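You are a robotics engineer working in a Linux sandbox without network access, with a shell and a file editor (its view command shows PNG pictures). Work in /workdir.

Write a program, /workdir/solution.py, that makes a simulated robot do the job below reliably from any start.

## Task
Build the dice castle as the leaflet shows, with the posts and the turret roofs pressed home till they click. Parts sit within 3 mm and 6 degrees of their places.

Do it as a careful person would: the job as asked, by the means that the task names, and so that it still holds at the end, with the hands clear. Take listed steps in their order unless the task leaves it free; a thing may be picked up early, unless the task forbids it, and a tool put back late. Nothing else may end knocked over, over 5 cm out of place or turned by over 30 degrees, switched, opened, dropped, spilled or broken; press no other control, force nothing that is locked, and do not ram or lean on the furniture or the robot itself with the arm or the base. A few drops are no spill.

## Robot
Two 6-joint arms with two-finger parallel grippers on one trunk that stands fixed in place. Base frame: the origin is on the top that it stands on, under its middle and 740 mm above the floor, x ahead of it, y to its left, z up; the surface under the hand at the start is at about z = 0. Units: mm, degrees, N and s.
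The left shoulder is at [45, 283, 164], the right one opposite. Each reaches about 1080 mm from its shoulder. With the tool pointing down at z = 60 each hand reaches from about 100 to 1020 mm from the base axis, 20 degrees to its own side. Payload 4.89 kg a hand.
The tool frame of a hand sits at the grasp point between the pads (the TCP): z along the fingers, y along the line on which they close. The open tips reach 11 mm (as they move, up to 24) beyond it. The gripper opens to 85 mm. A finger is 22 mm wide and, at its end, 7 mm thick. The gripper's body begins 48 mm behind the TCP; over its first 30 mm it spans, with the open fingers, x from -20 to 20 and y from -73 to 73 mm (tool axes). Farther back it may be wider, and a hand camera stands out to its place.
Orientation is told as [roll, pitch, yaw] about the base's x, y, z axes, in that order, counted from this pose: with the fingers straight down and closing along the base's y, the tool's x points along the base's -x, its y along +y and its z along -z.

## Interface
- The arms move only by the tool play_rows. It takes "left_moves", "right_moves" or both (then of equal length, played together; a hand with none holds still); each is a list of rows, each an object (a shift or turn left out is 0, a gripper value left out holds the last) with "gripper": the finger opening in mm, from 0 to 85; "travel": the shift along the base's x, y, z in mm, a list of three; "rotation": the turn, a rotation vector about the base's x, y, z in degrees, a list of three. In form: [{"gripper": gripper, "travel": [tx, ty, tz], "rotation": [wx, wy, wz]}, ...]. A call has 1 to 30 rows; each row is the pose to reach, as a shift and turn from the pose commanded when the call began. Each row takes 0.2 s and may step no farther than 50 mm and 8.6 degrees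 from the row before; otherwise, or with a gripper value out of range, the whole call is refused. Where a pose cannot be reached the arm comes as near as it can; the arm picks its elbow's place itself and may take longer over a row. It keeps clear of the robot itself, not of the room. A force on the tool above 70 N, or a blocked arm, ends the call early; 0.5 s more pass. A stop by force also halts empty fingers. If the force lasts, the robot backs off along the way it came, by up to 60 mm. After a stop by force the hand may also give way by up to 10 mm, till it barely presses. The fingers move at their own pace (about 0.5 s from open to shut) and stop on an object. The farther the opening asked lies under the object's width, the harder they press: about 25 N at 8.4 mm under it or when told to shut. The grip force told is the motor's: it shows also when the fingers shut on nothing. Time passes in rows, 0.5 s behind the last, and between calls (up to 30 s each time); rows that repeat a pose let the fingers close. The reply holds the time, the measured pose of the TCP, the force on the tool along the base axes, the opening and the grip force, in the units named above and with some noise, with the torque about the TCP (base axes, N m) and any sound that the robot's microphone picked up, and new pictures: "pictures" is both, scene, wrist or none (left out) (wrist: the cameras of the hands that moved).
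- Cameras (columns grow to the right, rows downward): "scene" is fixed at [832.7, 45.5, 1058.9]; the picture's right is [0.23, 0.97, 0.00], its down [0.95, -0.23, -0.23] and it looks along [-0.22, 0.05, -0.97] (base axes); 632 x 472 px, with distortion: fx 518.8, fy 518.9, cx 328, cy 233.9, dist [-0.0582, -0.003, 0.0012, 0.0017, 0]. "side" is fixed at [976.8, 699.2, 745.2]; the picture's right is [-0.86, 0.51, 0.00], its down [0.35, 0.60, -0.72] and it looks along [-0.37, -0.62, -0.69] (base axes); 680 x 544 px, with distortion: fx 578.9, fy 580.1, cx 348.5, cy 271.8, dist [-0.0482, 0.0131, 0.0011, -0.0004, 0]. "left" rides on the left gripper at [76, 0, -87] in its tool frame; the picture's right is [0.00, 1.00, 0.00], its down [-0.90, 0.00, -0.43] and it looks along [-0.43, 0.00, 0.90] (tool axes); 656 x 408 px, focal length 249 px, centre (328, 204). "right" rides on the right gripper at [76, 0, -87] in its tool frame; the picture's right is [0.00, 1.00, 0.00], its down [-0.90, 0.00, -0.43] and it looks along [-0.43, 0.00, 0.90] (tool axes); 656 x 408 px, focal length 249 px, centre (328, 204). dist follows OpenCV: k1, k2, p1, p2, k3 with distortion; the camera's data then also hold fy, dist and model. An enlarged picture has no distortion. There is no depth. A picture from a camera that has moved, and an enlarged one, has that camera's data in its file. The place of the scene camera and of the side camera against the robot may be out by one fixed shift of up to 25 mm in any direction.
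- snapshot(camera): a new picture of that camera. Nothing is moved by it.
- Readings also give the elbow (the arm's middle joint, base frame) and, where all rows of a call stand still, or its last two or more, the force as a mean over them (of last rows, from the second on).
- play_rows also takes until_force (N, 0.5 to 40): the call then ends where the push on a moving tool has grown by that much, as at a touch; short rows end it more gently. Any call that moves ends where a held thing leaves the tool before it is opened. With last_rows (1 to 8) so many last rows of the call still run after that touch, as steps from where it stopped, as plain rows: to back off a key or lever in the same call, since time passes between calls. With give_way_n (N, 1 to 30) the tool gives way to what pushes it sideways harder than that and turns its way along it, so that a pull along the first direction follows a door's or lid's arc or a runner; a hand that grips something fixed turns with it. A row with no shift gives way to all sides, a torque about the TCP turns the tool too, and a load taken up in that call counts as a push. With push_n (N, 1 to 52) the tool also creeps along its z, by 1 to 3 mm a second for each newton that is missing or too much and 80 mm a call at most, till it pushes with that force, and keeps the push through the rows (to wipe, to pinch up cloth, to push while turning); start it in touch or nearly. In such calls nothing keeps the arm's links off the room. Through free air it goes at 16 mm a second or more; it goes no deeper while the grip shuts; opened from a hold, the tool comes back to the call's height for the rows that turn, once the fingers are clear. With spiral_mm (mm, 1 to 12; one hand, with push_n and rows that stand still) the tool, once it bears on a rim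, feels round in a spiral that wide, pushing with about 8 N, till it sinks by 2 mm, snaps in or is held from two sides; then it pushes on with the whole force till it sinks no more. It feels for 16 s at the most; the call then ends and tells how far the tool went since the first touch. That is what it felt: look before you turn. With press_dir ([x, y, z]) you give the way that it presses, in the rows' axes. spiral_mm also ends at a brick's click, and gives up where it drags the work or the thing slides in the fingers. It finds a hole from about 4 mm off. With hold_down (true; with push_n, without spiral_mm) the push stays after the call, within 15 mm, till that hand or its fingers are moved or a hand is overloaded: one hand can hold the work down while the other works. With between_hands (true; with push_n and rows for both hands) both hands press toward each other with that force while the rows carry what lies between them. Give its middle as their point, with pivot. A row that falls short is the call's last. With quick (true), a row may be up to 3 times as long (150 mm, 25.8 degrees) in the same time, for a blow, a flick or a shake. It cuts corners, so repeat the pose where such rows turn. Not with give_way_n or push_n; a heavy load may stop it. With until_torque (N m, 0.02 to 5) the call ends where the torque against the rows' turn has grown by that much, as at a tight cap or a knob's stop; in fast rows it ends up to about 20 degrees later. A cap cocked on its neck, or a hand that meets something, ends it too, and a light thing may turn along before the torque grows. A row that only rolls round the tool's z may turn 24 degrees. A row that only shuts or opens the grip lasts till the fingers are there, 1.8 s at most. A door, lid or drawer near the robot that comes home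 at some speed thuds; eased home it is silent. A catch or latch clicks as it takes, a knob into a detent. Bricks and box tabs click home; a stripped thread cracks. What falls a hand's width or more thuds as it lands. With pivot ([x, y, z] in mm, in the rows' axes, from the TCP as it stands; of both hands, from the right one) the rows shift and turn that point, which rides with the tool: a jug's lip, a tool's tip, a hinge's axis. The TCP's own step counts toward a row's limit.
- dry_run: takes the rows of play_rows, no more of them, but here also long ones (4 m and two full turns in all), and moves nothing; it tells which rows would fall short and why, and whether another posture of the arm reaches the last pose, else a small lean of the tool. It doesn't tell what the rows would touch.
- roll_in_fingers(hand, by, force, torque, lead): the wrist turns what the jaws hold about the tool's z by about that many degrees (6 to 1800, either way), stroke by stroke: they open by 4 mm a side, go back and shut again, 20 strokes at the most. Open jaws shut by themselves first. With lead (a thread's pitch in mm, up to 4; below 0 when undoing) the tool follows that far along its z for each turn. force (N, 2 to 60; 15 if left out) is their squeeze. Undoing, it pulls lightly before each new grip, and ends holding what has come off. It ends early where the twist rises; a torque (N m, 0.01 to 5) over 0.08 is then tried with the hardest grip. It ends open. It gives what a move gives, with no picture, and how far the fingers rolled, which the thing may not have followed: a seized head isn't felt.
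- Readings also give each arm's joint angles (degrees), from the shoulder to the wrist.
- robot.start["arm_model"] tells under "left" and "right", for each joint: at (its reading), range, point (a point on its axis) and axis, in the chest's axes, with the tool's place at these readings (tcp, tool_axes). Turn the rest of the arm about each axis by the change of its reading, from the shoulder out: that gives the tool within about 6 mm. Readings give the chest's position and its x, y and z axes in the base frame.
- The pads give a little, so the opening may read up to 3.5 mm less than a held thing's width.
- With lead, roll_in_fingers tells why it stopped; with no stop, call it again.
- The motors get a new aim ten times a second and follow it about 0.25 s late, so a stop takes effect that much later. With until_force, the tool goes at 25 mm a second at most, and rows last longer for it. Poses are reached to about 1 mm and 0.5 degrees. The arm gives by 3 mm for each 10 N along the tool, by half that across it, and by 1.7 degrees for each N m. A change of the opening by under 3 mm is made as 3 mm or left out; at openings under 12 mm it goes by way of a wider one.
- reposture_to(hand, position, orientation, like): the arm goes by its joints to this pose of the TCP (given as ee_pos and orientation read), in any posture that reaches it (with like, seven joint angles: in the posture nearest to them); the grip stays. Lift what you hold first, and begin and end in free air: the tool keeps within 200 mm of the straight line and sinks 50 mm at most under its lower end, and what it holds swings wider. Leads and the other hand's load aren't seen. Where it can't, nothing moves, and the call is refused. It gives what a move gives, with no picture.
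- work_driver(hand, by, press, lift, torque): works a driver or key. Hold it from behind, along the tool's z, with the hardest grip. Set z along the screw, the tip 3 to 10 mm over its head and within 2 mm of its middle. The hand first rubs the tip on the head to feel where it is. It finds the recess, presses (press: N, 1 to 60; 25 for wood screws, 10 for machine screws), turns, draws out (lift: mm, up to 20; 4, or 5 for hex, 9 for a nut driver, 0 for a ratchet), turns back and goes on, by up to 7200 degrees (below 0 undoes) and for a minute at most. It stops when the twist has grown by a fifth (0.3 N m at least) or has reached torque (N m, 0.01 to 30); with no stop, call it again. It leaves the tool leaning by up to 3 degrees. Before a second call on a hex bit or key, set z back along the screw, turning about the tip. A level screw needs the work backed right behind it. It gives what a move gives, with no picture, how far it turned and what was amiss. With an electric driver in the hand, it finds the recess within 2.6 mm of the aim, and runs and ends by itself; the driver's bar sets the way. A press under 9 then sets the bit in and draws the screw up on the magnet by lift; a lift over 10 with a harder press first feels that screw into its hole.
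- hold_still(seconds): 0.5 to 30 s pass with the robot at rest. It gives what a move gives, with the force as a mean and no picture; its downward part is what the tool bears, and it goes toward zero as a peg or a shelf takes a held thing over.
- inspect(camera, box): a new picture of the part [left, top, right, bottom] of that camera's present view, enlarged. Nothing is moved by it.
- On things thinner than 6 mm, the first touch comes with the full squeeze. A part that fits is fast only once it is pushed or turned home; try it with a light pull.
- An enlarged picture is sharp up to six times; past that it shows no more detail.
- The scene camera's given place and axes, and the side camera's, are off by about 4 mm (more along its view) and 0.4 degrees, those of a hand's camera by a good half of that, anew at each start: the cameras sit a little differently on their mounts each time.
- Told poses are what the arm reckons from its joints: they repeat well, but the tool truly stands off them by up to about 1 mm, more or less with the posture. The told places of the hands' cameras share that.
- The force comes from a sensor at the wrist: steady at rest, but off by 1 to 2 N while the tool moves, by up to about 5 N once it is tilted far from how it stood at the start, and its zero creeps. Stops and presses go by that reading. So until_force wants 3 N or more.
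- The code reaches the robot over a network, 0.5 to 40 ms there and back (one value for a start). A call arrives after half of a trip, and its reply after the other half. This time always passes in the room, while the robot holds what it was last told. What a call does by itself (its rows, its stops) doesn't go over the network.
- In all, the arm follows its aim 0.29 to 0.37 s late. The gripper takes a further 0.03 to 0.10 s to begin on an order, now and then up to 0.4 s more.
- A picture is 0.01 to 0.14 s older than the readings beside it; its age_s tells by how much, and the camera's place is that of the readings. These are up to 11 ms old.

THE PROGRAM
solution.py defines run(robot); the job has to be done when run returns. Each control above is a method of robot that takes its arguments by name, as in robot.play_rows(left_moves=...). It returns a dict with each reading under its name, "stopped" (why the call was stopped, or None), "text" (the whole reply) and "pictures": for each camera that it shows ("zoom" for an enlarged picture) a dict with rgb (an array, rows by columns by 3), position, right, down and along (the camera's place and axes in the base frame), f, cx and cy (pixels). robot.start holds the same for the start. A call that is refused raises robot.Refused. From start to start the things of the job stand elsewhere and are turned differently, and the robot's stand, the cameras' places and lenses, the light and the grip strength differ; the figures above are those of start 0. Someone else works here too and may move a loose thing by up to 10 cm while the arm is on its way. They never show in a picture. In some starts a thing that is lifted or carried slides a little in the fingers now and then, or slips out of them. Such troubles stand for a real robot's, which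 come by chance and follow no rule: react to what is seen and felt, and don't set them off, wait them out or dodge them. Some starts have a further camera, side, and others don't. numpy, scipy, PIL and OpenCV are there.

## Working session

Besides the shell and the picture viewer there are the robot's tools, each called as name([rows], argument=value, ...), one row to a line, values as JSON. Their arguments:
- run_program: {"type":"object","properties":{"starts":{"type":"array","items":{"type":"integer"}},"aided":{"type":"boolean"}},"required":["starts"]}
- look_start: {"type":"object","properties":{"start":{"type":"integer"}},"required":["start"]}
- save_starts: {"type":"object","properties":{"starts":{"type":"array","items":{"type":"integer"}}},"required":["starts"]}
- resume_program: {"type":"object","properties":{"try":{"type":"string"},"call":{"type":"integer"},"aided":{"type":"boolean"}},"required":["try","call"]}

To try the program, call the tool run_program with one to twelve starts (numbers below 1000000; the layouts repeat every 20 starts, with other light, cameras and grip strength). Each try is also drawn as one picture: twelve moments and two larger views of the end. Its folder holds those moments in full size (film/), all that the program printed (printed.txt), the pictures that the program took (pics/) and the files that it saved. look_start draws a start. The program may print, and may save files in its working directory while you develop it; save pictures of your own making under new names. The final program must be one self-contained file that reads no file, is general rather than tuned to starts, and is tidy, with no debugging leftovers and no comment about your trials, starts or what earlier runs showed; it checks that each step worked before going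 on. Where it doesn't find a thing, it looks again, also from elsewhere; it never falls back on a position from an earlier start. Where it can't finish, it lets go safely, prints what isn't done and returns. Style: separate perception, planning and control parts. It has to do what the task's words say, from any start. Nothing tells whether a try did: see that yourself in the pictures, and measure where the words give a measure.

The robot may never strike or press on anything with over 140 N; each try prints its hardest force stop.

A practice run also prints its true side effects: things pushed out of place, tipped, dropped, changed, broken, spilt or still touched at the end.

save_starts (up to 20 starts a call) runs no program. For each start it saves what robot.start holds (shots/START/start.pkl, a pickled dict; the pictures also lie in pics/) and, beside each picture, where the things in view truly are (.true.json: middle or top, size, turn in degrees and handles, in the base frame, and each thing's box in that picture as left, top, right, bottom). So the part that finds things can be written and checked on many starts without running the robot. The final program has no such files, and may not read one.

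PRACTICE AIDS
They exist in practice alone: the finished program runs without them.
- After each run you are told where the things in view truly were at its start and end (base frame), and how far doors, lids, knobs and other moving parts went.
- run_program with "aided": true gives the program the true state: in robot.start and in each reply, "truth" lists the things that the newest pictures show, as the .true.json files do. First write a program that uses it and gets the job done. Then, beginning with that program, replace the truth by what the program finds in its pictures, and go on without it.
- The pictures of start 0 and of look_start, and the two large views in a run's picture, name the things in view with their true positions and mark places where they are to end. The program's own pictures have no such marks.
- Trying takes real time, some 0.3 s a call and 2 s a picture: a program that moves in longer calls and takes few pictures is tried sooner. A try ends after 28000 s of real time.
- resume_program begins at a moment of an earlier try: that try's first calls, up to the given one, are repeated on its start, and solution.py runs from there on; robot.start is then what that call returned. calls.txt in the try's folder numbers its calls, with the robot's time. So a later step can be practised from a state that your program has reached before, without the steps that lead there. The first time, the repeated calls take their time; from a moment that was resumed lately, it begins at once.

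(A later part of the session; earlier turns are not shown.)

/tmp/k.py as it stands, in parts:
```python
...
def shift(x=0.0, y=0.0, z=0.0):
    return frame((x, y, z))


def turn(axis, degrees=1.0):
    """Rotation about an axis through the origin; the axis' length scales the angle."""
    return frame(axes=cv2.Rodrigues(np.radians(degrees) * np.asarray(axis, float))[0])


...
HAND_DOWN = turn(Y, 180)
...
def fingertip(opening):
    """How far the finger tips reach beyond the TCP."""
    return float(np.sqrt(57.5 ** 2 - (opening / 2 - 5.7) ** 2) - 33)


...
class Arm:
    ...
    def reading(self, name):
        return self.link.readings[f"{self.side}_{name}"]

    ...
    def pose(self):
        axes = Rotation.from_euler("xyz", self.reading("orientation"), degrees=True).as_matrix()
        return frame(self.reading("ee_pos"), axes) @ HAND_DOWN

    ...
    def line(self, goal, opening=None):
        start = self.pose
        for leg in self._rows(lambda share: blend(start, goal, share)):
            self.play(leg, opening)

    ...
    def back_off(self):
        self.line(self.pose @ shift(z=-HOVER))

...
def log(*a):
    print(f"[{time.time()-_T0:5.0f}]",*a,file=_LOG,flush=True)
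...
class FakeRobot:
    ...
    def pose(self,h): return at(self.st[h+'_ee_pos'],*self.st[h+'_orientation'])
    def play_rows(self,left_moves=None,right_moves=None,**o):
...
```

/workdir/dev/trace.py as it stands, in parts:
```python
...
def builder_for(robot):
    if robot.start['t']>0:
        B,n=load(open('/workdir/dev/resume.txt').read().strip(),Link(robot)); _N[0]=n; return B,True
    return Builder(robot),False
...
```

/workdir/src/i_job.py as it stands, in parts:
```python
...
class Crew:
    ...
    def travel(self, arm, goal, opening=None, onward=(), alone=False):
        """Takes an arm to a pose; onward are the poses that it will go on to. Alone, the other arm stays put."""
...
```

```bash
cd /workdir; cat src/h_control.py src/l_fit.py; cat dev/trace.py
```

```text
# ======================================================================================
# Control: one arm with its gripper and camera
# ======================================================================================

class Setback(Exception):
    """Something did not go as planned; the job looks again and retries."""


class NoWay(Setback):
    """An arm can't get to where it is wanted."""


class Lost(Setback):
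    """A thing isn't where it was last seen."""

    def __init__(self, thing):
        super().__init__(f"the {thing.kind.name} isn't where it was")
        self.thing = thing


def camera_pose(picture):
    axes = np.column_stack([picture["right"], picture["down"], picture["along"]])
    return frame(picture["position"], Rotation.from_matrix(axes).as_matrix())


def fixed_view(picture, screens):
    """The view of a camera that stands in the room, freed of its distortion."""
    lens = np.array([[picture["f"], 0, picture["cx"] - 0.5], [0, picture["f"], picture["cy"] - 0.5], [0, 0, 1]])
    rgb = cv2.undistort(picture["rgb"], lens, np.array(picture.get("dist", np.zeros(5)), float))
    return View({**picture, "rgb": rgb}, camera_pose(picture), mat_colour([picture]), screens)


def eased(rows):
    """Shares of the way, row by row, that start and end gently; rows is the count needed at full speed."""
    count = int(np.ceil(rows)) + 2
    speeds = np.minimum(np.minimum(np.arange(count) + 1, count - np.arange(count)) / 2.5, 1)
    return np.cumsum(speeds) / speeds.sum()


class Link:
    """The calls to the robot, and its latest readings."""

    def __init__(self, robot):
        self.robot, self.readings = robot, robot.start
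        self.clicks = 0         # how many parts have been heard to snap home and not to pop out again

    def call(self, name, **arguments):
        try:
            reply = getattr(self.robot, name)(**arguments)
        except self.robot.Refused as refusal:
            raise Setback(f"the robot refused a call: {refusal}") from refusal
        if "left_ee_pos" in reply:
            self.readings = reply
        for line in reply.get("text", "").splitlines():
            if line.startswith("heard:"):
                self.clicks += line.count("snap") + line.count("click") - line.count("pop")
        return reply


class Arm:
    """Rows are reckoned from the measured pose, so each move also takes up the error that the last one left."""

    ROW_MM, ROW_DEGREES = 44, 7.6

    def __init__(self, link, side):
        self.link, self.side, start = link, side, link.readings
        self.kinematics = Kinematics(start["arm_model"][side], np.array(start["chest position"]))
        picture = start["pictures"][side]
        self.mount = inverse(self.pose) @ camera_pose(picture)
        self.lens = View(picture, np.eye(4), None)
        self.mat_colour = mat_colour([picture])
        self.load = None        # the Thing in the fingers, posed in the tool's frame

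    def reading(self, name):
        return self.link.readings[f"{self.side}_{name}"]

    @property
    def pose(self):
        axes = Rotation.from_euler("xyz", self.reading("orientation"), degrees=True).as_matrix()
        return frame(self.reading("ee_pos"), axes) @ HAND_DOWN

    @property
    def body(self):
        angles = self.kinematics.joints(self.pose)
        angles = np.delete(self.reading("joint angles"), 2) if angles is None else angles
        return Body(self.kinematics, angles, float(np.clip(self.reading("width"), 0, 85)), self.load)

    def play(self, poses, opening=None, **options):
        origin = self.pose
        rows = [{"travel": (pose[:3, 3] - origin[:3, 3]).tolist(), "rotation": turn_between(origin, pose).tolist()}
                for pose in poses]
        if opening is not None:
            rows[0]["gripper"] = float(opening)
        reply = self.link.call("play_rows", **{f"{self.side}_moves": rows}, **options)
        self.check_load()
        if reply["stopped"] and not options:
            raise Setback(f"the {self.side} arm was stopped: {reply['stopped']}")
        return reply

    @property
    def carried(self):
        """The thing in the fingers, posed in the base frame."""
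        return Thing(self.load.kind, self.pose @ self.load.pose)

    def check_load(self):
        if self.load and self.reading("width") < 1:
            dropped, self.load = self.carried, None
            raise Lost(dropped)

    def _rows(self, path):
        """Eased rows along a path, which gives a pose for each share of the way."""
        shares = np.linspace(0, 1, 25)
        poses = [path(share) for share in shares]
        steps = [max(mm / self.ROW_MM, degrees / self.ROW_DEGREES) + 1e-6
                 for mm, degrees in map(gap_between, poses, poses[1:])]
        progress = np.concatenate([[0], np.cumsum(steps)])
        legs = int(progress[-1] // 18) + 1
        return [[path(np.interp((leg + share) / legs * progress[-1], progress, shares))
                 for share in eased(progress[-1] / legs)] for leg in range(legs)]

    def follow(self, corners, opening=None):
        """Moves joint-wise through the corners of a route."""
        rows = []
        for start, end in zip(corners, corners[1:]):
            if np.abs(end - start).max() > 0.05:
                for leg in self._rows(lambda share: self.kinematics.chain(start + share * (end - start))[0]):
                    if rows and (len(rows) + len(leg) > 29 or max(gap_between(self.pose, p)[1] for p in leg) > 170):
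                        self.play(rows, opening)
                        rows = []
                    rows += leg
        self.play(rows or [self.pose], opening)

    def line(self, goal, opening=None):
        start = self.pose
        for leg in self._rows(lambda share: blend(start, goal, share)):
            self.play(leg, opening)

    def feel(self, start, goal, newtons, first=0, last=10):
        """Follows a line till something pushes back, creeping along its first and last millimetres."""
        length = gap_between(start, goal)[0]
        first, last = min(first, length / 2), min(last, length / 2)
        marks = np.unique(np.concatenate([
            np.linspace(0, first, int(first / 1.3) + 1), np.linspace(first, length - last, int(length / 40) + 2),
            np.linspace(length - last, length, int(last / 1.3) + 1)]))
        return self.play([blend(start, goal, mark / length) for mark in marks], until_force=newtons)

    def press(self, newtons):
        """Pushes straight down with a force, then eases off."""
        for force, rows in ((newtons, 8), (2, 4)):
            self.play([self.pose] * rows, push_n=force, press_dir=[0, 0, -1])

    def grip(self, opening):
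        self.play([self.pose] * 2, opening)
        return self.reading("width")

    def let_go(self):
        """Opens the fingers and draws back along them."""
        self.load = None
        self.grip(min(self.reading("width") + 14, 85))
        self.back_off()

    def back_off(self):
        self.line(self.pose @ shift(z=-HOVER))

    def look(self, points, screens):
        """An enlarged picture that holds these points, as far as they are in the camera's view."""
        tool, lens = self.pose, self.lens
        pixels = np.clip(lens.project(apply(inverse(tool @ self.mount), points)), 0, lens.size)
        low, high = pixels.min(axis=0), pixels.max(axis=0)
        size = lens.size * np.clip(np.max((high - low + 12) / lens.size), 1 / 6, 1)
        corner = np.clip((low + high - size) / 2, 0, lens.size - size)
        box = [int(value) for value in (*corner, *np.minimum(np.ceil(corner + size), lens.size))]
        picture = self.link.call("inspect", camera=self.side, box=box)["pictures"]["zoom"]
        view = View(picture, tool @ self.mount, self.mat_colour, self.body.screens(own_camera=True)[:1] + screens)
        view.side, view.tool = self.side, tool
        return view


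# ======================================================================================
# The job: fitting a part to the castle
# ======================================================================================

STANDOFF = 3                                    # how far over its first contact a part is held for aiming
PRESS_NEWTONS = 32
NUDGES = [(0, 0), (0, 0), (0.8, 0), (-0.8, 0), (0, 0.8), (0, -0.8)]       # of the aim, try by try


class Fitter:
    """Lines a part up with its seat by sight, lowers it by feel, and checks that it sits."""

    def __init__(self, crew):
        self.crew = crew

    def tool_for(self, arm, step, height):
        return shift(z=height) @ self.crew.scene.seat(step) @ inverse(arm.load.pose)

    def can_fit(self, arm, step):
        """Whether the hand, as it holds the part, can bring it onto the seat."""
        room, empty = self.crew.scene.room(), arm.body.holding(arm.body.opening)
        bodies = [empty.at(self.tool_for(arm, step, height)) for height in (0, step.travel + LIFT)]
        return all(body and room.gap(body, 2) > -1 and room.brush(body) < 45 for body in bodies)

    def bring_watcher(self, arm, step):
        """Brings the other hand's camera to see the part at its entry, across the line of sight of the arm's own."""
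        scene, watcher = self.crew.scene, self.crew.other(arm)
        tool = self.tool_for(arm, step, step.travel + STANDOFF)
        skin = apply(tool @ arm.load.pose, step.kind.shape.skin)
        points = skin[skin[:, 2] < skin[:, 2].min() + 40]
        points, target = points[::len(points) // 60 + 1], points.mean(axis=0)
        sight, screens = unit((tool @ arm.mount)[:3, 3] - target), scene.things() + [(arm.body.solids[0][0], tool)]
        merit = lambda way: np.mean(~covered(points, target + 220 * way, screens)) * np.linalg.norm(np.cross(way, sight))
        ways = sorted(itertools.starmap(bearing, itertools.product(range(0, 360, 24), (32, 18, 46))), key=merit)
        beside = [arm.body.at(self.tool_for(arm, step, height)) for height in (step.travel, step.travel + LIFT, 0)]
        beside += [arm.body.holding(arm.body.opening + 18).at(self.tool_for(arm, step, 0) @ shift(z=-HOVER))]
        found = self.crew.aim(watcher, points, ways[:-30:-1], (210, 260), list(filter(None, beside)), hidden=0.7)
        return [watcher] if found else []

    def castle_views(self, arms, step, part):
        """Views of a part at its seat or over it, each set right against the parts that guide it."""
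        scene = self.crew.scene
        entry = apply(shift(z=step.travel) @ scene.seat(step), step.kind.shape.vertices)
        entry = np.array([*entry.mean(axis=0)[:2], entry[:, 2].min()])
        around = entry + np.array(list(itertools.product((-42, 42), (-42, 42), (-22, 0))))
        views = [self.crew.look(arm, np.vstack([apply(part.pose, part.shape.vertices), around])) for arm in arms]
        others = scene.loose + scene.holders + [part]
        fit = Fit(scene.castle, spread((3, 3, 1), (0.2, 0.2, 1)), views, others, most=150, pivot=entry)
        if fit.support < 0.35:
            raise Lost(scene.castle[0])
        if np.linalg.norm(apply(fit.motion, entry) - entry) > 2.5:
            scene.move_castle(fit.pose)
            raise Setback("the castle has shifted")
        guides = [thing for thing in scene.castle if thing.kind is step.guide]
        others += [thing for thing in scene.castle if thing not in guides]
        for view in views:
            view.camera = inverse(fit.motion) @ view.camera
            own = Fit(guides, spread(1, 0.25), [view], others, (0.6, 0.2, 0), pivot=entry)
            view.camera = inverse(own.motion) @ view.camera
        return views

    def sight_load(self, arm, watchers, step):
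        """Sees how the part in hand stands to the castle; returns by how much that differs from what was thought."""
        part = arm.carried
        views = self.castle_views([arm] + watchers, step, part)
        for scale in (1, 3):
            fit = Fit([part], scale * spread((2.5, 1.5, 2.5), (1.2, 3, 1.2), arm.pose), views,
                      self.crew.scene.things(), pivot=arm.pose[:3, 3])
            if fit.support > 0.45:
                arm.load.pose = inverse(arm.pose) @ fit.pose
                return np.linalg.norm(part.shape.vertices @ (fit.pose - part.pose)[:3, :3].T
                                      + (fit.pose - part.pose)[:3, 3], axis=1).max()
        raise Setback(f"the {step.kind.name} isn't seen in the fingers")

    def line_up(self, arm, watchers, step):
        """Brings the part to just over its entry, till the cameras show it there."""
        for _ in range(4):
            arm.line(self.tool_for(arm, step, step.travel + STANDOFF))
            if self.sight_load(arm, watchers, step) < 1.5:
                break

    def lower(self, arm, step, nudge):
        """Lowers the part by feel; tells whether it went in, as far as it goes without pressing."""
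        top, bottom = (shift(*nudge) @ self.tool_for(arm, step, height) for height in (step.travel + STANDOFF, -5))
        arm.feel(top, bottom, 6, first=13, last=20)
        height = arm.carried.pose[2, 3] - self.crew.scene.seat(step)[2, 3]
        return height < (step.travel - 2.5 if step.clicks else 2)

    def insert(self, arm, step):
        """Puts the part in hand on its seat and lets go; returns the arms whose cameras see it there."""
        crew = self.crew
        crew.travel(arm, self.tool_for(arm, step, step.travel + LIFT), onward=[self.tool_for(arm, step, 0)])
        watchers = self.bring_watcher(arm, step)
        self.sight_load(arm, watchers, step)
        for nudge in NUDGES:
            if not self.can_fit(arm, step):
                raise Setback(f"the {step.kind.name} has slid too far in the fingers")
            self.line_up(arm, watchers, step)
            if self.lower(arm, step, nudge):
                break
            arm.line(self.tool_for(arm, step, step.travel + 2 * STANDOFF))
        else:
            raise Setback(f"the {step.kind.name} doesn't go in")
        if step.clicks:
            arm.press(PRESS_NEWTONS)
        arm.let_go()
        return [arm] + watchers

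    def sight_part(self, step, arms):
        """The Fit of a part on its seat, from these arms' cameras as they stand, or else from new sides."""
        scene = self.crew.scene
        part = Thing(step.kind, scene.seat(step))
        seen = lambda views: Fit([part], spread((1.5, 1.5, 3), 2), views, scene.things())
        fit = seen(self.castle_views(arms, step, part)) if arms else None
        if fit is None or not sits(step, part.pose, fit):
            scene.unknown = [part]
            views = []
            try:
                for azimuth in (20, 140, 260):
                    for view in self.crew.look_round(apply(part.pose, part.shape.vertices), [azimuth], 200, 55):
                        views += self.castle_views([self.crew.arms[view.side]], step, part)
            finally:
                scene.unknown = []
            fit = seen(views)
        return fit

    def press_on_top(self, thing, newtons):
        """Presses a part down with the tips of the shut fingers."""
        crew, corners = self.crew, apply(thing.pose, thing.shape.vertices)
        top = corners[corners[:, 2] > corners[:, 2].max() - 0.5].mean(axis=0) + Z * fingertip(0)
        room, options = crew.scene.room(without=[thing]), []
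        for arm, heading in itertools.product(crew.arms.values(), range(0, 360, 30)):
            body = arm.body.holding(0).at(shift(*top) @ turn(Z, heading) @ HAND_DOWN)
            if body and room.gap(body, 5) > 3:
                options.append((posture_cost(room, body) + stride(arm.body.angles, body.angles) / 700, arm, body.tool))
        if not options:
            raise NoWay(f"the top of the {thing.kind.name} can't be reached")
        _, arm, tool = min(options, key=lambda option: option[0])
        crew.travel(arm, shift(z=LIFT + 10) @ tool, 0, [tool])
        arm.feel(shift(z=LIFT + 10) @ tool, shift(z=-6) @ tool, 5, last=16)
        arm.press(newtons)
        arm.back_off()
        arm.grip(30)


def sits(step, seat, fit):
    """Whether a fit shows the part within tolerance of its seat."""
    miss = np.linalg.norm(apply(fit.pose, step.kind.shape.centre) - apply(seat, step.kind.shape.centre))
    return fit.support > 0.4 and miss < 2.4 and gap_between(nearest_twin(step.kind, fit.pose, seat), seat)[1] < 5.5 + (
        4 * (step.kind is ROOF))

# ---- dev tracing: logs calls, fits and truth; saves states for resume_program ----
import traceback
exec(open('/workdir/dev/dbg2.py').read().split('def survey_views')[0])
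_N=[0]; _PIC=[0]; _TRUTH=[None]; _ON=[True]
NAMES={'dice ramp':'ramp','battlement ring':'ring','corner post':'post','turret roof':'roof'}
_ocall=Link.call
def _call(self,name,**a):
    _N[0]+=1
    try: r=_ocall(self,name,**a)
    except Setback as e:
        log('REFUSED',name,e); raise
    if r.get('truth'): _TRUTH[0]=r['truth']
    if name!='inspect':
        side='left' if 'left_moves' in a else 'right'
        opts={k:v for k,v in a.items() if not k.endswith('_moves')}
        extra=[l for l in r['text'].split('\n') if not l.startswith(('left_','right_','t:','chest','left joints','right joints')) and l.strip()]
        if opts or extra:
            log(f"  #{_N[0]} t{r.get('t')} {side[0]} {opts} pos{r.get(side+'_ee_pos')} F{r.get(side+'_wrist_force')} w{r.get(side+'_width')}",' / '.join(extra).replace('the force on the tool changed by as much as was asked','TOUCH').split('; the commanded pose')[0][:260],r.get('sound',r.get('sounds','')))
    return r
Link.call=_call
_ofit=Fit.__init__
def _fit(self,group,unc,views,others=(),*a,**k):
    _ofit(self,group,unc,views,others,*a,**k)
    who=sys._getframe(1).f_code.co_name
    if who in('_sightings','find_leaflet','calibrate','_place_leaflet') or not _ON[0]: return
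    g=[tuple(m) for m in group]; shape=g[0][0]
    name=next((v.name for v in _NAMED.values() if isinstance(v,Kind) and (v.shape is shape or v.rests[-1][1] is shape)),'?')
    c=apply(self.pose,shape.centre); tw=twist_between(g[0][1],self.pose,apply(g[0][1],shape.centre))
    if name=='base' and len(views)==1 and unc[0,0]<1.5: 
        log(f"    own sup{self.support:.2f} d{np.round(tw,1)}"); return
    _PIC[0]+=1
    sd=np.sqrt(np.diag(self.covariance))
    log(f"   fit{_PIC[0]} {who} {name} v{len(views)} sup{self.support:.2f} d{np.round(tw,1)} sd{np.round(sd,1)}")
    if len(views)<=3:
        moved=[(s,self.motion@p) for s,p in g]
        ims=[overlay(v,moved+[tuple(o) for o in others if np.linalg.norm(apply(tuple(o)[1],tuple(o)[0].centre)-c)<130]) for v in views]
        cv2.imwrite(f'fit{_PIC[0]:03d}.jpg',np.hstack(ims),[1,80])
Fit.__init__=_fit
def save_state(B,label):
    dump((B,_N[0]),f'state_{label}.pkl'); log(f'STATE {label} call {_N[0]} t {B.crew.link.readings["t"]}')
def builder_for(robot):
    if robot.start['t']>0:
        B,n=load(open('/workdir/dev/resume.txt').read().strip(),Link(robot)); _N[0]=n; return B,True
    return Builder(robot),False
def truth_near(thing):
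    c=[t for t in _TRUTH[0] or [] if NAMES.get(t['name'],t['name'])==thing.kind.name]
    if not c: return None
    t=min(c,key=lambda t:np.linalg.norm(t['centre']-thing.centre))
    return f"truth-model {np.round(t['centre']-thing.centre,1)} tilt {t.get('tilt')} turn {t.get('turn')}"
np.set_printoptions(suppress=True,linewidth=200)
```

```bash
cd /workdir; cat > dev/r6.py <<'EOF'

def run(robot):
    B,resumed=builder_for(robot); crew=B.crew; sc=B.scene; link=crew.link
    arm=crew.arms['right']; F=lambda: np.array(arm.reading('wrist_force')); ref=[None]
    def step(d,label,n=3,**o):
        r=robot.play_rows(right_moves=[{'travel':[float(v) for v in d]}]*n,**o); link.readings=r
        h=[l for l in r['text'].split('\n') if l.startswith('heard')]
        log(label,np.round(arm.pose[:3,3]-ref[0],1),F(),np.array(arm.reading('ft_torque')),*h)
        return ' '.join(h)
    for post,h,more in ((sc.castle[4],100,0),(sc.castle[5],100,2),(sc.castle[2],40,0)):
        s=1 if post is not sc.castle[2] else -1
        tool=shift(*post.pose[:3,3])@shift(-22*s,0,h+24)@HAND_DOWN
        if h<90: tool=shift(*post.pose[:3,3])@shift(0,-15,h)@turn(X,50)@shift(z=24)@HAND_DOWN
        way=X if h>90 else Y
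        try:
            crew.travel(arm,shift(z=50)@shift(*(-10*way))@tool,0); arm.line(shift(*(-10*way))@tool); arm.line(tool); ref[0]=tool[:3,3]
        except Setback as e:
            log('skip',e); continue
        for rep in range(2):
            step([0,0,0],'start')
            for i in range(16):
                if 'pop' in step(.6*way,'side'): break
            for j in range(more*2): step(.6*way,'more')
            heard=''
            for j in range(3): heard+=step(-(i+1+more*2)*.2*way,'back')
            heard+=step([0,0,0],'wait',10)
            if 'snap' not in heard: break
        arm.line(shift(*(-10*way))@arm.pose); arm.line(shift(z=140-h)@arm.pose)
        if 'snap' in heard: continue
        top=shift(*post.pose[:3,3])@shift(0,0,120+fingertip(0))@HAND_DOWN
        crew.travel(arm,shift(z=12)@top,0); arm.line(shift(z=2)@top); ref[0]=top[:3,3]
        for i in range(20):
            if 'snap' in step(-1.0*Z,'press') or F()[2]>30: break
        step(15*Z,'lift')
        arm.back_off()
EOF
sh dev/mk.sh dev/trace.py dev/r6.py; cat dev/mk.sh; cat src/i_job.py
```

```text
cd /workdir; cat src/*.py dev/hooks.py "$@" > solution.py; python3 -m py_compile solution.py && rm -rf __pycache__


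# ======================================================================================
# The job: moving both arms about, and keeping track of the things
# ======================================================================================

class Scene:
    """What is known to be on the table."""

    def __init__(self, mat, leaflet):
        self.mat, self.leaflet = mat, leaflet
        self.castle, self.loose, self.holders = [], [], []      # the castle's first thing is its base
        self.lost = []                                          # things to look for, as they were last seen
        self.unknown = []                                       # space that may hold things not yet found

    def things(self, *without):
        return [thing for thing in self.castle + self.loose + self.holders if thing not in without]

    def room(self, other=None, without=()):
        unknown = [thing for thing in self.unknown if thing not in without]
        return Room(self.mat, self.leaflet, self.things(*without) + unknown, other)

    def seat(self, step):
        return self.castle[0].pose @ step.seat

    def move_castle(self, pose):
        motion = levelled(pose, MAT_THICKNESS + BASE_HEIGHT) @ inverse(self.castle[0].pose)
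        for thing in self.castle:
            thing.pose = motion @ thing.pose

    def add(self, sighting):
        thing = sighting.thing
        if thing.kind is STAND:
            self.holders.append(thing)
        else:
            self.loose.append(thing)
            thing.stands = sighting.stands
            if thing.stands:
                self.holders.append(Thing(STAND, thing.pose, thing.kind.holder))

    def lose(self, thing):
        self.loose = [other for other in self.loose if other is not thing]
        self.lost.append(thing)

    def bounds(self):
        """The corners of the space in which the kit may lie."""
        corners = [self.mat.spot(x, y) for x in (-1, 1) for y in (-1, 1)]
        return np.min(corners, axis=0) - (140, 60, MAT_THICKNESS), np.max(corners, axis=0) + (50, 60, 135)

    def unknown_space(self, low, high):
        return Thing(STAND, np.eye(4), Shape([box(*zip(low, high))], skin_step=12))


class Crew:
    """Both arms; the one that is idle makes way for the one that works."""

    def __init__(self, link):
        self.link, self.scene = link, None
        self.arms = {side: Arm(link, side) for side in ("left", "right")}

    def other(self, arm):
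        return self.arms["right" if arm.side == "left" else "left"]

    def carrier(self):
        """The arm that holds something, or None."""
        for arm in self.arms.values():
            arm.check_load()
        return next((arm for arm in self.arms.values() if arm.load), None)

    def nearest_first(self, point):
        return sorted(self.arms.values(), key=lambda arm: np.linalg.norm(point - arm.body.centres[0]))

    def travel(self, arm, goal, opening=None, onward=(), alone=False):
        """Takes an arm to a pose; onward are the poses that it will go on to. Alone, the other arm stays put."""
        body = arm.body.holding(max(opening or 0, arm.body.opening), arm.load)
        corners = self.scene.room(self.other(arm).body if alone else None).route(body, goal)
        if corners is None:
            raise NoWay(f"no free way for the {arm.side} arm")
        if not alone:
            swept = [body.bent(angles) for angles in between(corners, 50)] + list(filter(None, map(body.at, onward)))
            if not keeps_off(self.other(arm).body, swept, 30):
                self.park(self.other(arm), swept)
        arm.follow(corners, opening)

    def park(self, arm, swept=()):
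        """Takes an arm up and to its own side, clear of the given postures of the other."""
        room = self.scene.room(self.other(arm).body)
        for body in parking_places(arm.body, room):
            if keeps_off(body, swept, 30) and (corners := room.route(arm.body, body.tool)):
                return arm.follow(corners)
        raise NoWay(f"the {arm.side} arm can't make way")

    def aim(self, arm, points, directions, distances, beside=(), without=(), hidden=0.4):
        """Brings an arm's camera to see the points, from the first direction that allows it; tells if one did.

        With beside (postures of the other arm), that arm stays where it is.
        """
        room, target = self.scene.room(), (points.min(axis=0) + points.max(axis=0)) / 2
        screens = self.scene.things(*without) + [screen for body in beside[:1] for screen in body.screens()]
        screens += [self.scene.leaflet] if self.scene.leaflet else []
        ways_tried = 0
        for body in viewpoints(arm.body, arm.mount, target, directions, distances):
            if room.brush(body) > 0 or room.gap(body, 20) < 20 or not keeps_off(body, beside, 20):
                continue
            if np.mean(covered(points, (body.tool @ arm.mount)[:3, 3], screens)) > hidden:
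                continue
            try:
                self.travel(arm, body.tool, alone=bool(beside))
                return True
            except NoWay:
                ways_tried += 1
                if ways_tried == 4:
                    break
        return False

    def look(self, arm, points):
        screens = self.other(arm).body.screens() + ([self.scene.leaflet] if self.scene.leaflet else [])
        return arm.look(points, screens)

    def look_round(self, points, azimuths, distance, elevation=60, without=(), arms=None):
        """Views of some points from several sides."""
        views = []
        for azimuth in azimuths:
            directions = [bearing(azimuth + aside, elevation + up) for up in (0, 12) for aside in (0, 25, -25)]
            for arm in arms or self.nearest_first(points.mean(axis=0)):
                if self.aim(arm, points, directions, (distance, 1.2 * distance), without=without):
                    views.append(self.look(arm, points))
                    break
        return views

    def fixed_view(self, picture):
        return fixed_view(picture, [screen for arm in self.arms.values() for screen in arm.body.screens()])
```

resume_program(try="012_start8", call=148)

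```text
start 8: the program ran to its end; ended at 496 s after 132 calls; force stops 0; side effects: none; picture: runs/015_start8/film.png
truly, at the start (base frame, mm): dice ramp middle [578.0, -106.0, 26.0], turned 90.0 degrees; battlement ring middle [622.0, 1.0, 19.0], turned -102.0 degrees; gate wall middle [501.0, 325.0, 56.0], turned 90.0 degrees; plain wall middle [501.0, 425.0, 56.0], turned 90.0 degrees; window wall middle [530.0, 509.0, 62.0], turned -180.0 degrees; window wall middle [530.0, 569.0, 62.0], turned -180.0 degrees; orange baffle middle [634.0, 325.0, 46.0], turned 90.0 degrees; yellow baffle middle [631.0, 435.0, 58.0], turned 90.0 degrees; banner middle [730.0, 335.0, 44.0], turned 90.0 degrees; banner middle [730.0, 435.0, 44.0], turned 90.0 degrees; corner post middle [500.0, 55.0, 71.0], turned 90.0 degrees; corner post middle [500.0, -10.0, 71.0], turned 90.0 degrees; corner post middle [500.0, -75.0, 71.0], turned 90.0 degrees; corner post middle [500.0, -140.0, 71.0], turned 90.0 degrees; turret roof middle [638.0, -95.0, 14.0], turned -179.0 degrees; turret roof middle [730.0, -5.0, 23.0], turned 90.0 degrees
truly, at the end (base frame, mm): dice ramp middle [585.0, 189.0, 29.0], turned 89.0 degrees; battlement ring middle [622.0, 1.0, 19.0], turned -102.0 degrees; gate wall middle [502.0, 325.0, 56.0], turned 90.0 degrees; plain wall middle [502.0, 425.0, 56.0], turned 90.0 degrees; window wall middle [530.0, 508.0, 62.0], turned -180.0 degrees; window wall middle [530.0, 568.0, 62.0], turned -180.0 degrees; orange baffle middle [634.0, 325.0, 46.0], turned 90.0 degrees; yellow baffle middle [631.0, 435.0, 58.0], turned 90.0 degrees; banner middle [730.0, 335.0, 44.0], turned 90.0 degrees; banner middle [730.0, 435.0, 44.0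], turned 90.0 degrees; corner post middle [622.0, 224.0, 75.0], turned 88.0 degrees; corner post middle [550.0, 226.0, 75.0], turned 89.0 degrees; corner post middle [548.0, 154.0, 75.0], turned 89.0 degrees; corner post middle [620.0, 152.0, 75.0], turned 89.0 degrees; turret roof middle [638.0, -95.0, 14.0], turned -179.0 degrees; turret roof middle [730.0, -5.0, 23.0], turned 90.0 degrees
```

```bash
cd /workdir; cat runs/015_start8/log.txt | cut -c9-200
```

```text
start [0.1 0.3 0.3] [-0.4 -0.1  0.3] [ 0.   -0.04 -0.01]
side [1.4 0.6 0.1] [-0.5 -0.3  0.3] [ 0.03 -0.06  0.01]
side [1.3 0.7 0.1] [-0.7 -0.2  0.3] [ 0.04 -0.09  0.02]
side [2.2 0.7 0.2] [-0.5 -0.3  0.1] [ 0.04 -0.06  0.01]
side [2.1 0.7 0.3] [-0.5 -0.2  0.1] [ 0.03 -0.07  0.02]
side [ 3.4 -0.2  0.2] [-0.1  0.3  0.1] [-0.07  0.02  0.02]
side [ 3.4 -0.2  0.2] [-0.2  0.4  0. ] [-0.09  0.    0.  ]
side [4.5 0.1 0.1] [ 0.   0.2 -0.1] [-0.06  0.03  0.02] heard: pop
back [ 3.5 -0.1  0.2] [ 0.   0.  -0.2] [-0.03  0.02  0.01] heard: snap
back [ 1.6  0.4 -0.2] [0.5 0.2 0.1] [-0.05  0.09  0.  ]
back [ 0.6  0.3 -0.1] [ 0.6  0.1 -0.2] [-0.02  0.11  0.02]
wait [ 0.6  0.3 -0.1] [0.5 0.2 0.1] [-0.03  0.1   0.02]
start [ 0.6  0.3 -0.1] [0.5 0.2 0. ] [-0.03  0.09  0.01]
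side [ 0.6  0.3 -0.1] [0.4 0.1 0.1] [-0.02  0.09  0.02]
side [ 1.4  0.3 -0.1] [0.4 0.1 0. ] [0.   0.08 0.02]
side [ 1.4  0.3 -0.1] [ 0.4  0.1 -0.1] [-0.01  0.07  0.02]
side [ 2.5  0.6 -0.4] [0.  0.1 0.1] [-0.02  0.01 -0.01]
side [ 3.5  0.6 -0.4] [ 0.1 -0.2  0.1] [0.01 0.03 0.02]
side [ 3.5  0.6 -0.4] [ 0.1 -0.1  0.1] [0.01 0.04 0.02]
side [4.5 0.7 0.6] [ 0.3  0.1 -0.3] [-0.04  0.07  0.  ] heard: pop
back [3.5 0.5 0.8] [ 0.3  0.2 -0.2] [-0.05  0.05  0.01] heard: snap
back [1.7 0.3 0.5] [ 0.3  0.4 -0.2] [-0.05  0.06  0.02]
back [0.6 0.4 0.2] [ 0.6  0.4 -0.1] [-0.07  0.09  0.01]
wait [0.6 0.4 0.2] [0.6 0.4 0.1] [-0.06  0.1   0.02]
start [ 0.3  0.1 -0.9] [-0.5 -0.5  0.4] [ 0.02 -0.03  0.02]
side [ 0.3  0.1 -0.9] [-0.6 -0.3  0.3] [ 0.   -0.05  0.02]
side [ 1.1  0.4 -1. ] [-0.5 -0.4  0.3] [ 0.02 -0.05  0.01]
side [ 2.3  0.4 -0.9] [-0.3 -0.1  0.2] [-0.03 -0.04  0.02]
side [ 2.2  0.4 -0.9] [-0.3  0.  -0.2] [-0.03 -0.03  0.02]
side [ 3.3 -0.4 -1.2] [-0.3  0.4  0. ] [-0.07 -0.01  0.04]
side [ 3.3 -0.4 -1.2] [-0.3  0.3  0.1] [-0.06 -0.02  0.03]
side [ 4.3 -0.2 -0.8] [-0.2  0.   0.4] [-0.03 -0.01  0.03] heard: pop
more [ 4.3 -0.2 -0.8] [-0.2 -0.2  0.3] [ 0.   -0.01  0.02]
more [ 5.2  0.2 -1. ] [-0.4 -0.2  0.4] [ 0.   -0.05  0.  ]
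more [ 5.2  0.2 -1. ] [-0.4 -0.2  0.3] [ 0.   -0.05 -0.01]
more [ 6.5  0.4 -0.9] [-0.4 -0.1  0.5] [ 0.   -0.04  0.  ]
back [ 4.5  0.1 -1. ] [ 0.  -0.1  0.4] [0.01 0.01 0.03]
back [ 2.6 -0.2 -1. ] [0.4 0.  0.6] [0.01 0.06 0.  ]
back [ 0.1  0.5 -0.2] [0.3 0.4 0.1] [-0.06  0.05  0.  ]
wait [ 0.2  0.4 -0.2] [0.3 0.4 0. ] [-0.05  0.05  0.  ]
press [-0.2 -0.2  1.3] [ 0.3 -0.1  0.3] [0.   0.05 0.02]
press [-0.3 -0.2  0.1] [ 0.2 -0.1  0.2] [0.01 0.04 0.02]
press [-0.2 -0.  -0.5] [0.1 0.4 1.3] [-0.05  0.03  0.02]
press [-0.2 -0.1 -0.6] [0.2 0.2 3.1] [-0.05  0.02  0.02]
press [-0.2 -0.  -0.6] [ 0.  -0.1  4.9] [-0.04  0.03  0.02]
press [-0.   0.1 -0.7] [-0.2 -0.2  6.5] [-0.05  0.03  0.01]
press [ 0.2  0.3 -0.7] [-0.4 -0.3  8.4] [-0.04  0.    0.02]
press [ 0.4  0.5 -0.7] [-0.4 -0.4 10. ] [-0.03  0.01  0.02]
press [ 0.2 -0.  -0.7] [ 0.  -0.5 11.4] [0.   0.09 0.01]
press [ 0.7  0.4 -0.7] [-0.1 -0.9 13.2] [0.01 0.08 0.01]
press [ 0.3  0.4 -0.7] [ 0.  -1.9 15.1] [-0.02  0.12  0.01] heard: snap
lift [0.2 0.4 6.3] [ 0.5 -0.2  0. ] [0.   0.06 0.  ]
start [ 0.9  0.1 -0.6] [ 0.4  0.  -2.3] [ 0.24 -0.01  0.08]
side [ 0.8  1.1 -0.4] [ 0.4  0.1 -2.6] [ 0.26 -0.01  0.08]
side [ 0.8  1.  -0.3] [ 0.4  0.2 -2.4] [ 0.25 -0.01  0.08]
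side [ 0.5  2.2 -0.3] [ 0.2  0.1 -2.3] [ 0.25 -0.03  0.06]
side [ 0.5  2.1 -0.3] [ 0.4  0.2 -2.3] [ 0.23 -0.01  0.08]
side [ 0.4  3.  -0.7] [ 0.1 -0.1 -2.4] [ 0.27 -0.03  0.02]
side [ 0.3  3.9 -0.4] [ 0.4 -0.1 -2.3] [ 0.26 -0.01  0.06]
side [ 0.3  3.9 -0.4] [ 0.5 -0.3 -2. ] [ 0.24 -0.01  0.07]
side [ 1.   5.1 -0.6] [ 0.   0.1 -2.1] [ 0.22 -0.06  0.04]
side [ 1.   5.1 -0.5] [ 0.1  0.2 -2.2] [ 0.23 -0.05  0.05]
side [ 1.1  6.  -0.6] [-0.2 -0.4 -2.2] [ 0.24 -0.07  0.  ]
side [ 1.   6.2 -0.6] [ 0.  -2.7 -2.2] [ 0.22 -0.05  0.03]
side [ 0.9  7.6 -0.3] [ 0.1  0.3 -2.6] [ 0.26 -0.06  0.03] heard: pop
back [ 1.1  5.4 -0.5] [ 0.2  0.7 -2.1] [ 0.16 -0.03  0.06] heard: snap
back [ 0.4  2.1 -0.6] [ 0.4  0.7 -2.1] [0.15 0.   0.1 ]
back [ 0.6  0.5 -0.6] [ 0.3  0.8 -2. ] [ 0.14 -0.01  0.08]
wait [ 0.6  0.5 -0.6] [ 0.4  0.7 -2.2] [0.17 0.01 0.11]
start [ 0.6  0.5 -0.6] [ 0.4  0.6 -2. ] [0.16 0.   0.11]
side [ 0.6  0.5 -0.6] [ 0.3  0.6 -2. ] [ 0.16 -0.01  0.09]
side [ 0.5  1.4 -0.7] [ 0.2  0.8 -2.1] [ 0.14 -0.03  0.06]
side [ 0.4  2.3 -0.7] [ 0.2  0.5 -2.4] [ 0.21 -0.02  0.07]
side [ 0.4  2.3 -0.7] [ 0.1  0.5 -2.4] [ 0.2  -0.02  0.06]
side [ 0.4  3.2 -0.6] [ 0.4  0.3 -2.3] [0.21 0.   0.07]
side [ 0.4  3.2 -0.6] [ 0.4  0.3 -2.2] [0.21 0.   0.07]
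side [ 1.2  4.2 -0.8] [ 0.3  0.5 -2.4] [ 0.2  -0.02  0.06]
side [ 1.2  5.4 -0.8] [ 0.3  0.2 -2.1] [ 0.2  -0.01  0.09]
side [ 1.2  5.3 -0.8] [ 0.4  0.5 -2.4] [ 0.2  -0.02  0.1 ]
side [ 0.9  6.4 -0.9] [ 0.4  0.4 -2.3] [ 0.21 -0.02  0.09]
side [ 0.9  6.3 -0.9] [ 0.5  0.6 -2.3] [0.18 0.   0.11]
side [ 0.8  7.2 -0.9] [ 0.5  0.2 -2.4] [0.23 0.01 0.12]
side [ 0.7  7.4 -0.9] [ 0.7 -1.9 -2.5] [0.18 0.03 0.12]
side [ 0.6  7.6 -0.9] [ 0.7 -1.9 -2.6] [0.19 0.02 0.12]
side [ 0.5  8.6 -0.2] [ 0.8 -1.7 -1.8] [0.19 0.03 0.12]
side [ 0.6  9.3 -0.2] [ 0.3 -0.2 -2.2] [ 0.24 -0.02  0.06]
back [ 0.6  6.6 -0.4] [ 0.3  0.4 -1.9] [0.16 0.01 0.07]
back [ 1.2  3.6 -0.4] [ 0.4  0.7 -2.4] [0.18 0.   0.08]
back [ 0.5  0.2 -0.4] [ 0.3  0.5 -2.2] [ 0.2  -0.02  0.07]
wait [ 0.5  0.2 -0.4] [ 0.3  0.6 -2.2] [ 0.21 -0.03  0.08]
press [-0.1  0.2  0.7] [0.1 0.2 0.5] [-0.05  0.    0.02]
press [-0.   0.4 -0.2] [0.5 0.1 0.6] [-0.05  0.06  0.02]
press [ 0.1  0.4 -0.3] [ 0.4 -0.1  3.3] [-0.03  0.07  0.01]
press [ 0.1  0.5 -0.3] [ 0.2 -0.4  5.3] [-0.02  0.07  0.01]
press [ 0.1  0.5 -0.3] [-0.3 -0.8  7.1] [-0.04  0.09  0.02]
press [ 0.2  0.5 -0.3] [-0.9 -1.4  9.1] [-0.02  0.08  0.  ]
press [ 0.2  0.5 -0.3] [-1.3 -1.6 11. ] [-0.04  0.08  0.  ]
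press [ 0.2  0.5 -0.4] [-1.8 -1.8 13.1] [-0.07  0.1  -0.01]
press [ 0.2  0.6 -0.4] [-2.  -2.3 15. ] [-0.06  0.13 -0.01]
press [ 0.2  0.4 -0.4] [-2.4 -0.3 16.8] [-0.01  0.12 -0.02]
press [ 0.2  0.6 -0.4] [-2.8 -2.7 18.8] [-0.05  0.12  0.  ]
press [ 0.3  0.4 -0.5] [-3.  -1.2 20.6] [ 0.01  0.14 -0.01]
press [ 0.3  0.7 -0.5] [-3.6 -3.4 22.8] [-0.06  0.14  0.01]
press [ 0.4  0.5 -0.5] [-3.8 -1.9 24.5] [0.01 0.15 0.01]
press [ 0.4  0.5 -0.5] [-3.5 -1.7 24.4] [-0.01  0.17  0.02]
press [ 0.5  0.6 -0.5] [-4.5 -2.5 28.2] [0.   0.18 0.02]
press [ 0.5  0.6 -0.5] [-4.4 -2.3 28.3] [-0.02  0.16  0.02]
press [ 0.5  0.5 -0.6] [-4.5 -2.4 30.1] [0.   0.19 0.03]
lift [ 0.5  0.5 -0.3] [0.3 0.5 3. ] [-0.07  0.07  0.02]
```

```bash
cd /workdir; ls runs/012_start8/*.pkl | tr '\n' ' '; grep -n "STATE\|heard" runs/012_start8/log.txt | cut -c1-220 | tail -62
```

```text
runs/012_start8/search201.pkl runs/012_start8/state_0.pkl runs/012_start8/state_1.pkl runs/012_start8/state_10.pkl runs/012_start8/state_11.pkl runs/012_start8/state_12.pkl runs/012_start8/state_13.pkl runs/012_start8/state_14.pkl runs/012_start8/state_15.pkl runs/012_start8/state_16.pkl runs/012_start8/state_17.pkl runs/012_start8/state_17a1.pkl runs/012_start8/state_17a2.pkl runs/012_start8/state_17a3.pkl runs/012_start8/state_17a4.pkl runs/012_start8/state_18.pkl runs/012_start8/state_2.pkl runs/012_start8/state_3.pkl runs/012_start8/state_4.pkl runs/012_start8/state_5.pkl runs/012_start8/state_6.pkl runs/012_start8/state_7.pkl runs/012_start8/state_8.pkl runs/012_start8/state_9.pkl 1:[   94] STATE 0 call 31 t 65.8
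21:[  132] STATE 1 call 59 t 157.4
35:[  153]   #77 t194.8 l {'push_n': 32, 'press_dir': [0, 0, -1]} pos[546.6, 148.7, 126.5] F[-3.8, 2.9, 21.6] w16.1 heard: snap 
42:[  158] STATE 2 call 82 t 199.0
60:[  181]   #101 t233.4 l {'push_n': 32, 'press_dir': [0, 0, -1]} pos[548.1, 220.6, 123.6] F[-2.7, 1.5, 20.1] w16.1 heard: snap 
67:[  185] STATE 3 call 106 t 237.6
81:[  208]   #123 t274.3 l {'push_n': 32, 'press_dir': [0, 0, -1]} pos[619.4, 148.3, 131.6] F[-7.8, -0.6, 30.0] w16.1 heard: snap 
88:[  212] STATE 4 call 128 t 278.4
102:[  230]   #143 t305.1 l {'push_n': 32, 'press_dir': [0, 0, -1]} pos[618.8, 221.4, 127.1] F[-3.7, -1.7, 24.9] w16.1 heard: snap 
109:[  234] STATE 5 call 148 t 309.2
128:[  265] STATE 6 call 168 t 353.5
147:[  293] STATE 7 call 187 t 395.1
166:[  324] STATE 8 call 206 t 439.7
185:[  350] STATE 9 call 224 t 473.5
198:[  375]   #239 t513.5 l {'until_force': 6} pos[618.7, 186.3, 140.9] F[-0.7, -0.4, 1.5] w9.9 heard: pop / stopped in row 29 (left hand): TOUCH 
199:[  376]   #240 t514.8 l {} pos[618.6, 186.3, 140.9] F[-0.5, -0.5, 0.5] w24.5 heard: snap 
205:[  379] STATE 10 call 243 t 516.2
218:[  403]   #260 t559.1 l {'until_force': 6} pos[548.0, 183.6, 140.4] F[-0.5, 0.2, 1.0] w9.9 heard: pop / stopped in row 28 (left hand): TOUCH 
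219:[  404]   #261 t560.4 l {} pos[547.8, 183.6, 140.2] F[-0.3, -0.3, 0.6] w24.5 heard: snap 
225:[  406] STATE 11 call 264 t 561.8
245:[  443] STATE 12 call 292 t 631.3
265:[  508]   #332 t741.0 l {'push_n': 32, 'press_dir': [0, 0, -1]} pos[547.0, 147.2, 172.9] F[-4.3, 2.2, 31.3] w24.8 heard: snap 
272:[  513] STATE 13 call 337 t 745.1
287:[  550]   #362 t807.0 l {'push_n': 32, 'press_dir': [0, 0, -1]} pos[547.3, 220.2, 173.9] F[-4.4, 2.9, 30.3] w23.6 heard: snap 
294:[  557] STATE 14 call 367 t 811.1
309:[  588]   #390 t865.4 r {'push_n': 32, 'press_dir': [0, 0, -1]} pos[620.7, 148.3, 173.8] F[-6.2, -5.2, 32.8] w24.8 heard: snap 
316:[  593] STATE 15 call 395 t 869.6
336:[  647]   #443 t997.9 l {'push_n': 32, 'press_dir': [0, 0, -1]} pos[620.2, 220.0, 174.3] F[-8.1, 2.1, 33.4] w24.5 heard: pop, snap, pop, pop 
343:[  658]   #452 t1013.7 l {'push_n': 38, 'press_dir': [0, 0, -1]} pos[620.2, 219.8, 206.2] F[-4.6, 2.6, 39.6] w0.0 heard: pop 
353:[  669] STATE 16 call 465 t 1036.0
372:[  693] STATE 17 call 484 t 1069.5
380:[  708] STATE 17a1 call 495 t 1094.5
384:[  712] STATE 17a2 call 499 t 1098.1
388:[  715] STATE 17a3 call 503 t 1101.6
398:[  747] STATE 17a4 call 525 t 1153.5
417:[  767] STATE 18 call 540 t 1167.9
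```

```bash
cd /workdir; cat src/m_build.py; cat dev/r2.py
```

```text
# ======================================================================================
# The job: step by step, with a new look and a new try after each setback
# ======================================================================================

class Builder:
    ATTEMPTS = 12

    def __init__(self, robot):
        self.crew = Crew(Link(robot))
        self.surveyor, self.fitter = Surveyor(self.crew), Fitter(self.crew)
        self.fetcher = Fetcher(self.crew, self.surveyor)
        self.at_seat = False    # whether the present part may be on its seat already
        self.eyes = []          # the arms whose cameras then see it

    @property
    def scene(self):
        return self.crew.scene

    @property
    def steps_left(self):
        return STEPS[len(self.scene.castle) - 1:] if self.scene and self.scene.castle else STEPS

    def persist(self, task, *arguments):
        """Runs a task, which is told the number of the attempt, till it goes through."""
        for attempt in range(self.ATTEMPTS):
            try:
                return task(attempt, *arguments)
            except Setback as setback:
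                print(f"Setback: {setback}")
                self.eyes = []
                if isinstance(setback, Lost):
                    self.scene.lose(setback.thing)
        raise Setback("too many setbacks")

    def mount(self, attempt, step):
        arm = self.crew.carrier()
        if arm and (attempt % 3 == 0 or not self.fitter.can_fit(arm, step)):
            self.fetcher.put_aside(arm)
        self.find_lost(step)
        if not self.at_seat:
            arm = self.crew.carrier() or self.fetcher.fetch(step)
            self.eyes, self.at_seat = self.fitter.insert(arm, step), True
        self.confirm(step)

    def find_lost(self, step):
        """Finds what is missing; a part that dropped right over its seat may well have slid home."""
        while self.scene.lost:
            thing = self.scene.lost.pop()
            if thing.kind is step.kind and np.hypot(*(thing.pose - self.scene.seat(step))[:2, 3]) < 4 and (
                    thing.pose[2, 3] > self.scene.seat(step)[2, 3] + 0.01):
                self.at_seat = True
            else:
                self.surveyor.find_again(thing)

    def confirm(self, step):
        """Makes sure that the part sits, and has clicked if it should; then counts it to the castle."""
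        scene, link = self.scene, self.crew.link
        part = Thing(step.kind, scene.seat(step))
        clicks = sum(done.clicks for done in STEPS[:len(scene.castle)])
        fit = self.fitter.sight_part(step, self.eyes)
        is_over_seat = fit.support > 0.4 and np.hypot(*(fit.pose - part.pose)[:2, 3]) < 2
        if is_over_seat and step.clicks and (link.clicks < clicks or not sits(step, part.pose, fit)):
            scene.unknown = [Thing(step.kind, fit.pose)]
            try:
                self.fitter.press_on_top(scene.unknown[0], PRESS_NEWTONS + 6)
            finally:
                scene.unknown = []
            fit = self.fitter.sight_part(step, [])
        self.at_seat = False
        if sits(step, part.pose, fit):
            scene.castle.append(part)
        elif fit.support > 0.55:
            scene.loose.append(Thing(step.kind, fit.pose))
            scene.loose[-1].examined = True
            raise Setback(f"the {step.kind.name} doesn't sit right")
        else:
            raise Lost(part)

    def finish(self, attempt):
        """Presses the roofs, and the posts under them, once more if a click is missing; clears the hands."""
        for thing in self.scene.castle:
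            if thing.kind is ROOF and self.crew.link.clicks < sum(step.clicks for step in STEPS):
                self.fitter.press_on_top(thing, PRESS_NEWTONS + 6)
        self.clear_hands(attempt)

    def clear_hands(self, attempt):
        if arm := self.crew.carrier():
            self.fetcher.put_aside(arm)
        for arm in sorted(self.crew.arms.values(), key=lambda arm: arm.pose[2, 3], reverse=attempt % 2 == 0):
            self.crew.park(arm)

    def build(self):
        self.persist(lambda attempt: self.surveyor.first_survey())
        for step in self.steps_left:
            self.persist(self.mount, step)
        self.persist(self.finish)

    def give_up(self):
        print("Not done:", ", ".join(step.kind.name for step in self.steps_left) or "the last check")
        if self.scene:
            try:
                self.persist(self.clear_hands)
            except Setback:
                print("The hands could not be cleared.")


def run(robot):
    builder = Builder(robot)
    try:
        builder.build()
    except Setback:
        builder.give_up()
    else:
        print("The castle is built.")

_print=print
_SET=[]
_B=[None]
def print(*a,**k):
    if 'file' in k: return _print(*a,**k)
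    log('PRINT',*a)
    if str(a[0]).startswith('Setback'):
        _SET.append(f'{len(_B[0].scene.castle)-1 if _B[0].scene else "S"}:'+a[0][9:].replace('the ','').replace(" isn't where it was",' lost')[:50])
        log('   at',' < '.join(f.name for f in traceback.extract_tb(sys.exc_info()[2])[::-1]))
_omount=Builder.mount
def _mount(self,attempt,step):
    if attempt: save_state(self,f'{len(self.scene.castle)-1}a{attempt}')
    _omount(self,attempt,step)
Builder.mount=_mount
_oplan=Fetcher.plan
def _plan(self,thing,step):
    p=_oplan(self,thing,step)
    lean=lambda r: f"{r.side[0]}{angle_between((r.pose@r.hold.tool)[:3,2],-Z):.0f}"
    log('  plan',thing.kind.name,describe(thing.pose),truth_near(thing),f"{p.cost:.1f} {lean(p.take)}w{p.take.hold.width}{'>>' if p.give else '_' if p.stopover is not None else '>'}{lean(p.leave)}" if p else 'NONE')
    return p
Fetcher.plan=_plan
_ocol=Surveyor._collect
def _collect(self,search,wanted,standing=False):
    found=_ocol(self,search,wanted,standing)
    if not standing:
        log('  search',[k.name for k in wanted],len(search.views),'views ->',[(describe(t.pose),truth_near(t)) for t in found])
        if _SET:
            _PIC[0]+=1; dump((search.views,search.corner,search.far_corner,search.cell,search.known,search.mat,wanted,_TRUTH[0]),f'search{_PIC[0]:03d}.pkl'); log('   saved search',_PIC[0])
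    return found
Surveyor._collect=_collect
def run(robot):
    B,resumed=builder_for(robot); _B[0]=B
    try:
        if not resumed:
            B.persist(lambda attempt: B.surveyor.first_survey()); save_state(B,0)
        for step in B.steps_left:
            n=len(B.scene.castle)-1
            if n>=int(open('/workdir/dev/upto.txt').read()): return _print('stopped at',n,_SET)
            log('STEP',n,step.kind.name)
            B.persist(B.mount,step)
            log('  ',truth_near(B.scene.castle[-1]),'clicks',B.crew.link.clicks)
            save_state(B,n+1)
        B.persist(B.finish)
        _print('BUILT clicks',B.crew.link.clicks,_SET)
    except Setback:
        B.give_up(); _print('GAVE UP',_SET)
    except Exception:
        log(traceback.format_exc()); _print('CRASH',traceback.format_exc()[-300:],_SET)
```

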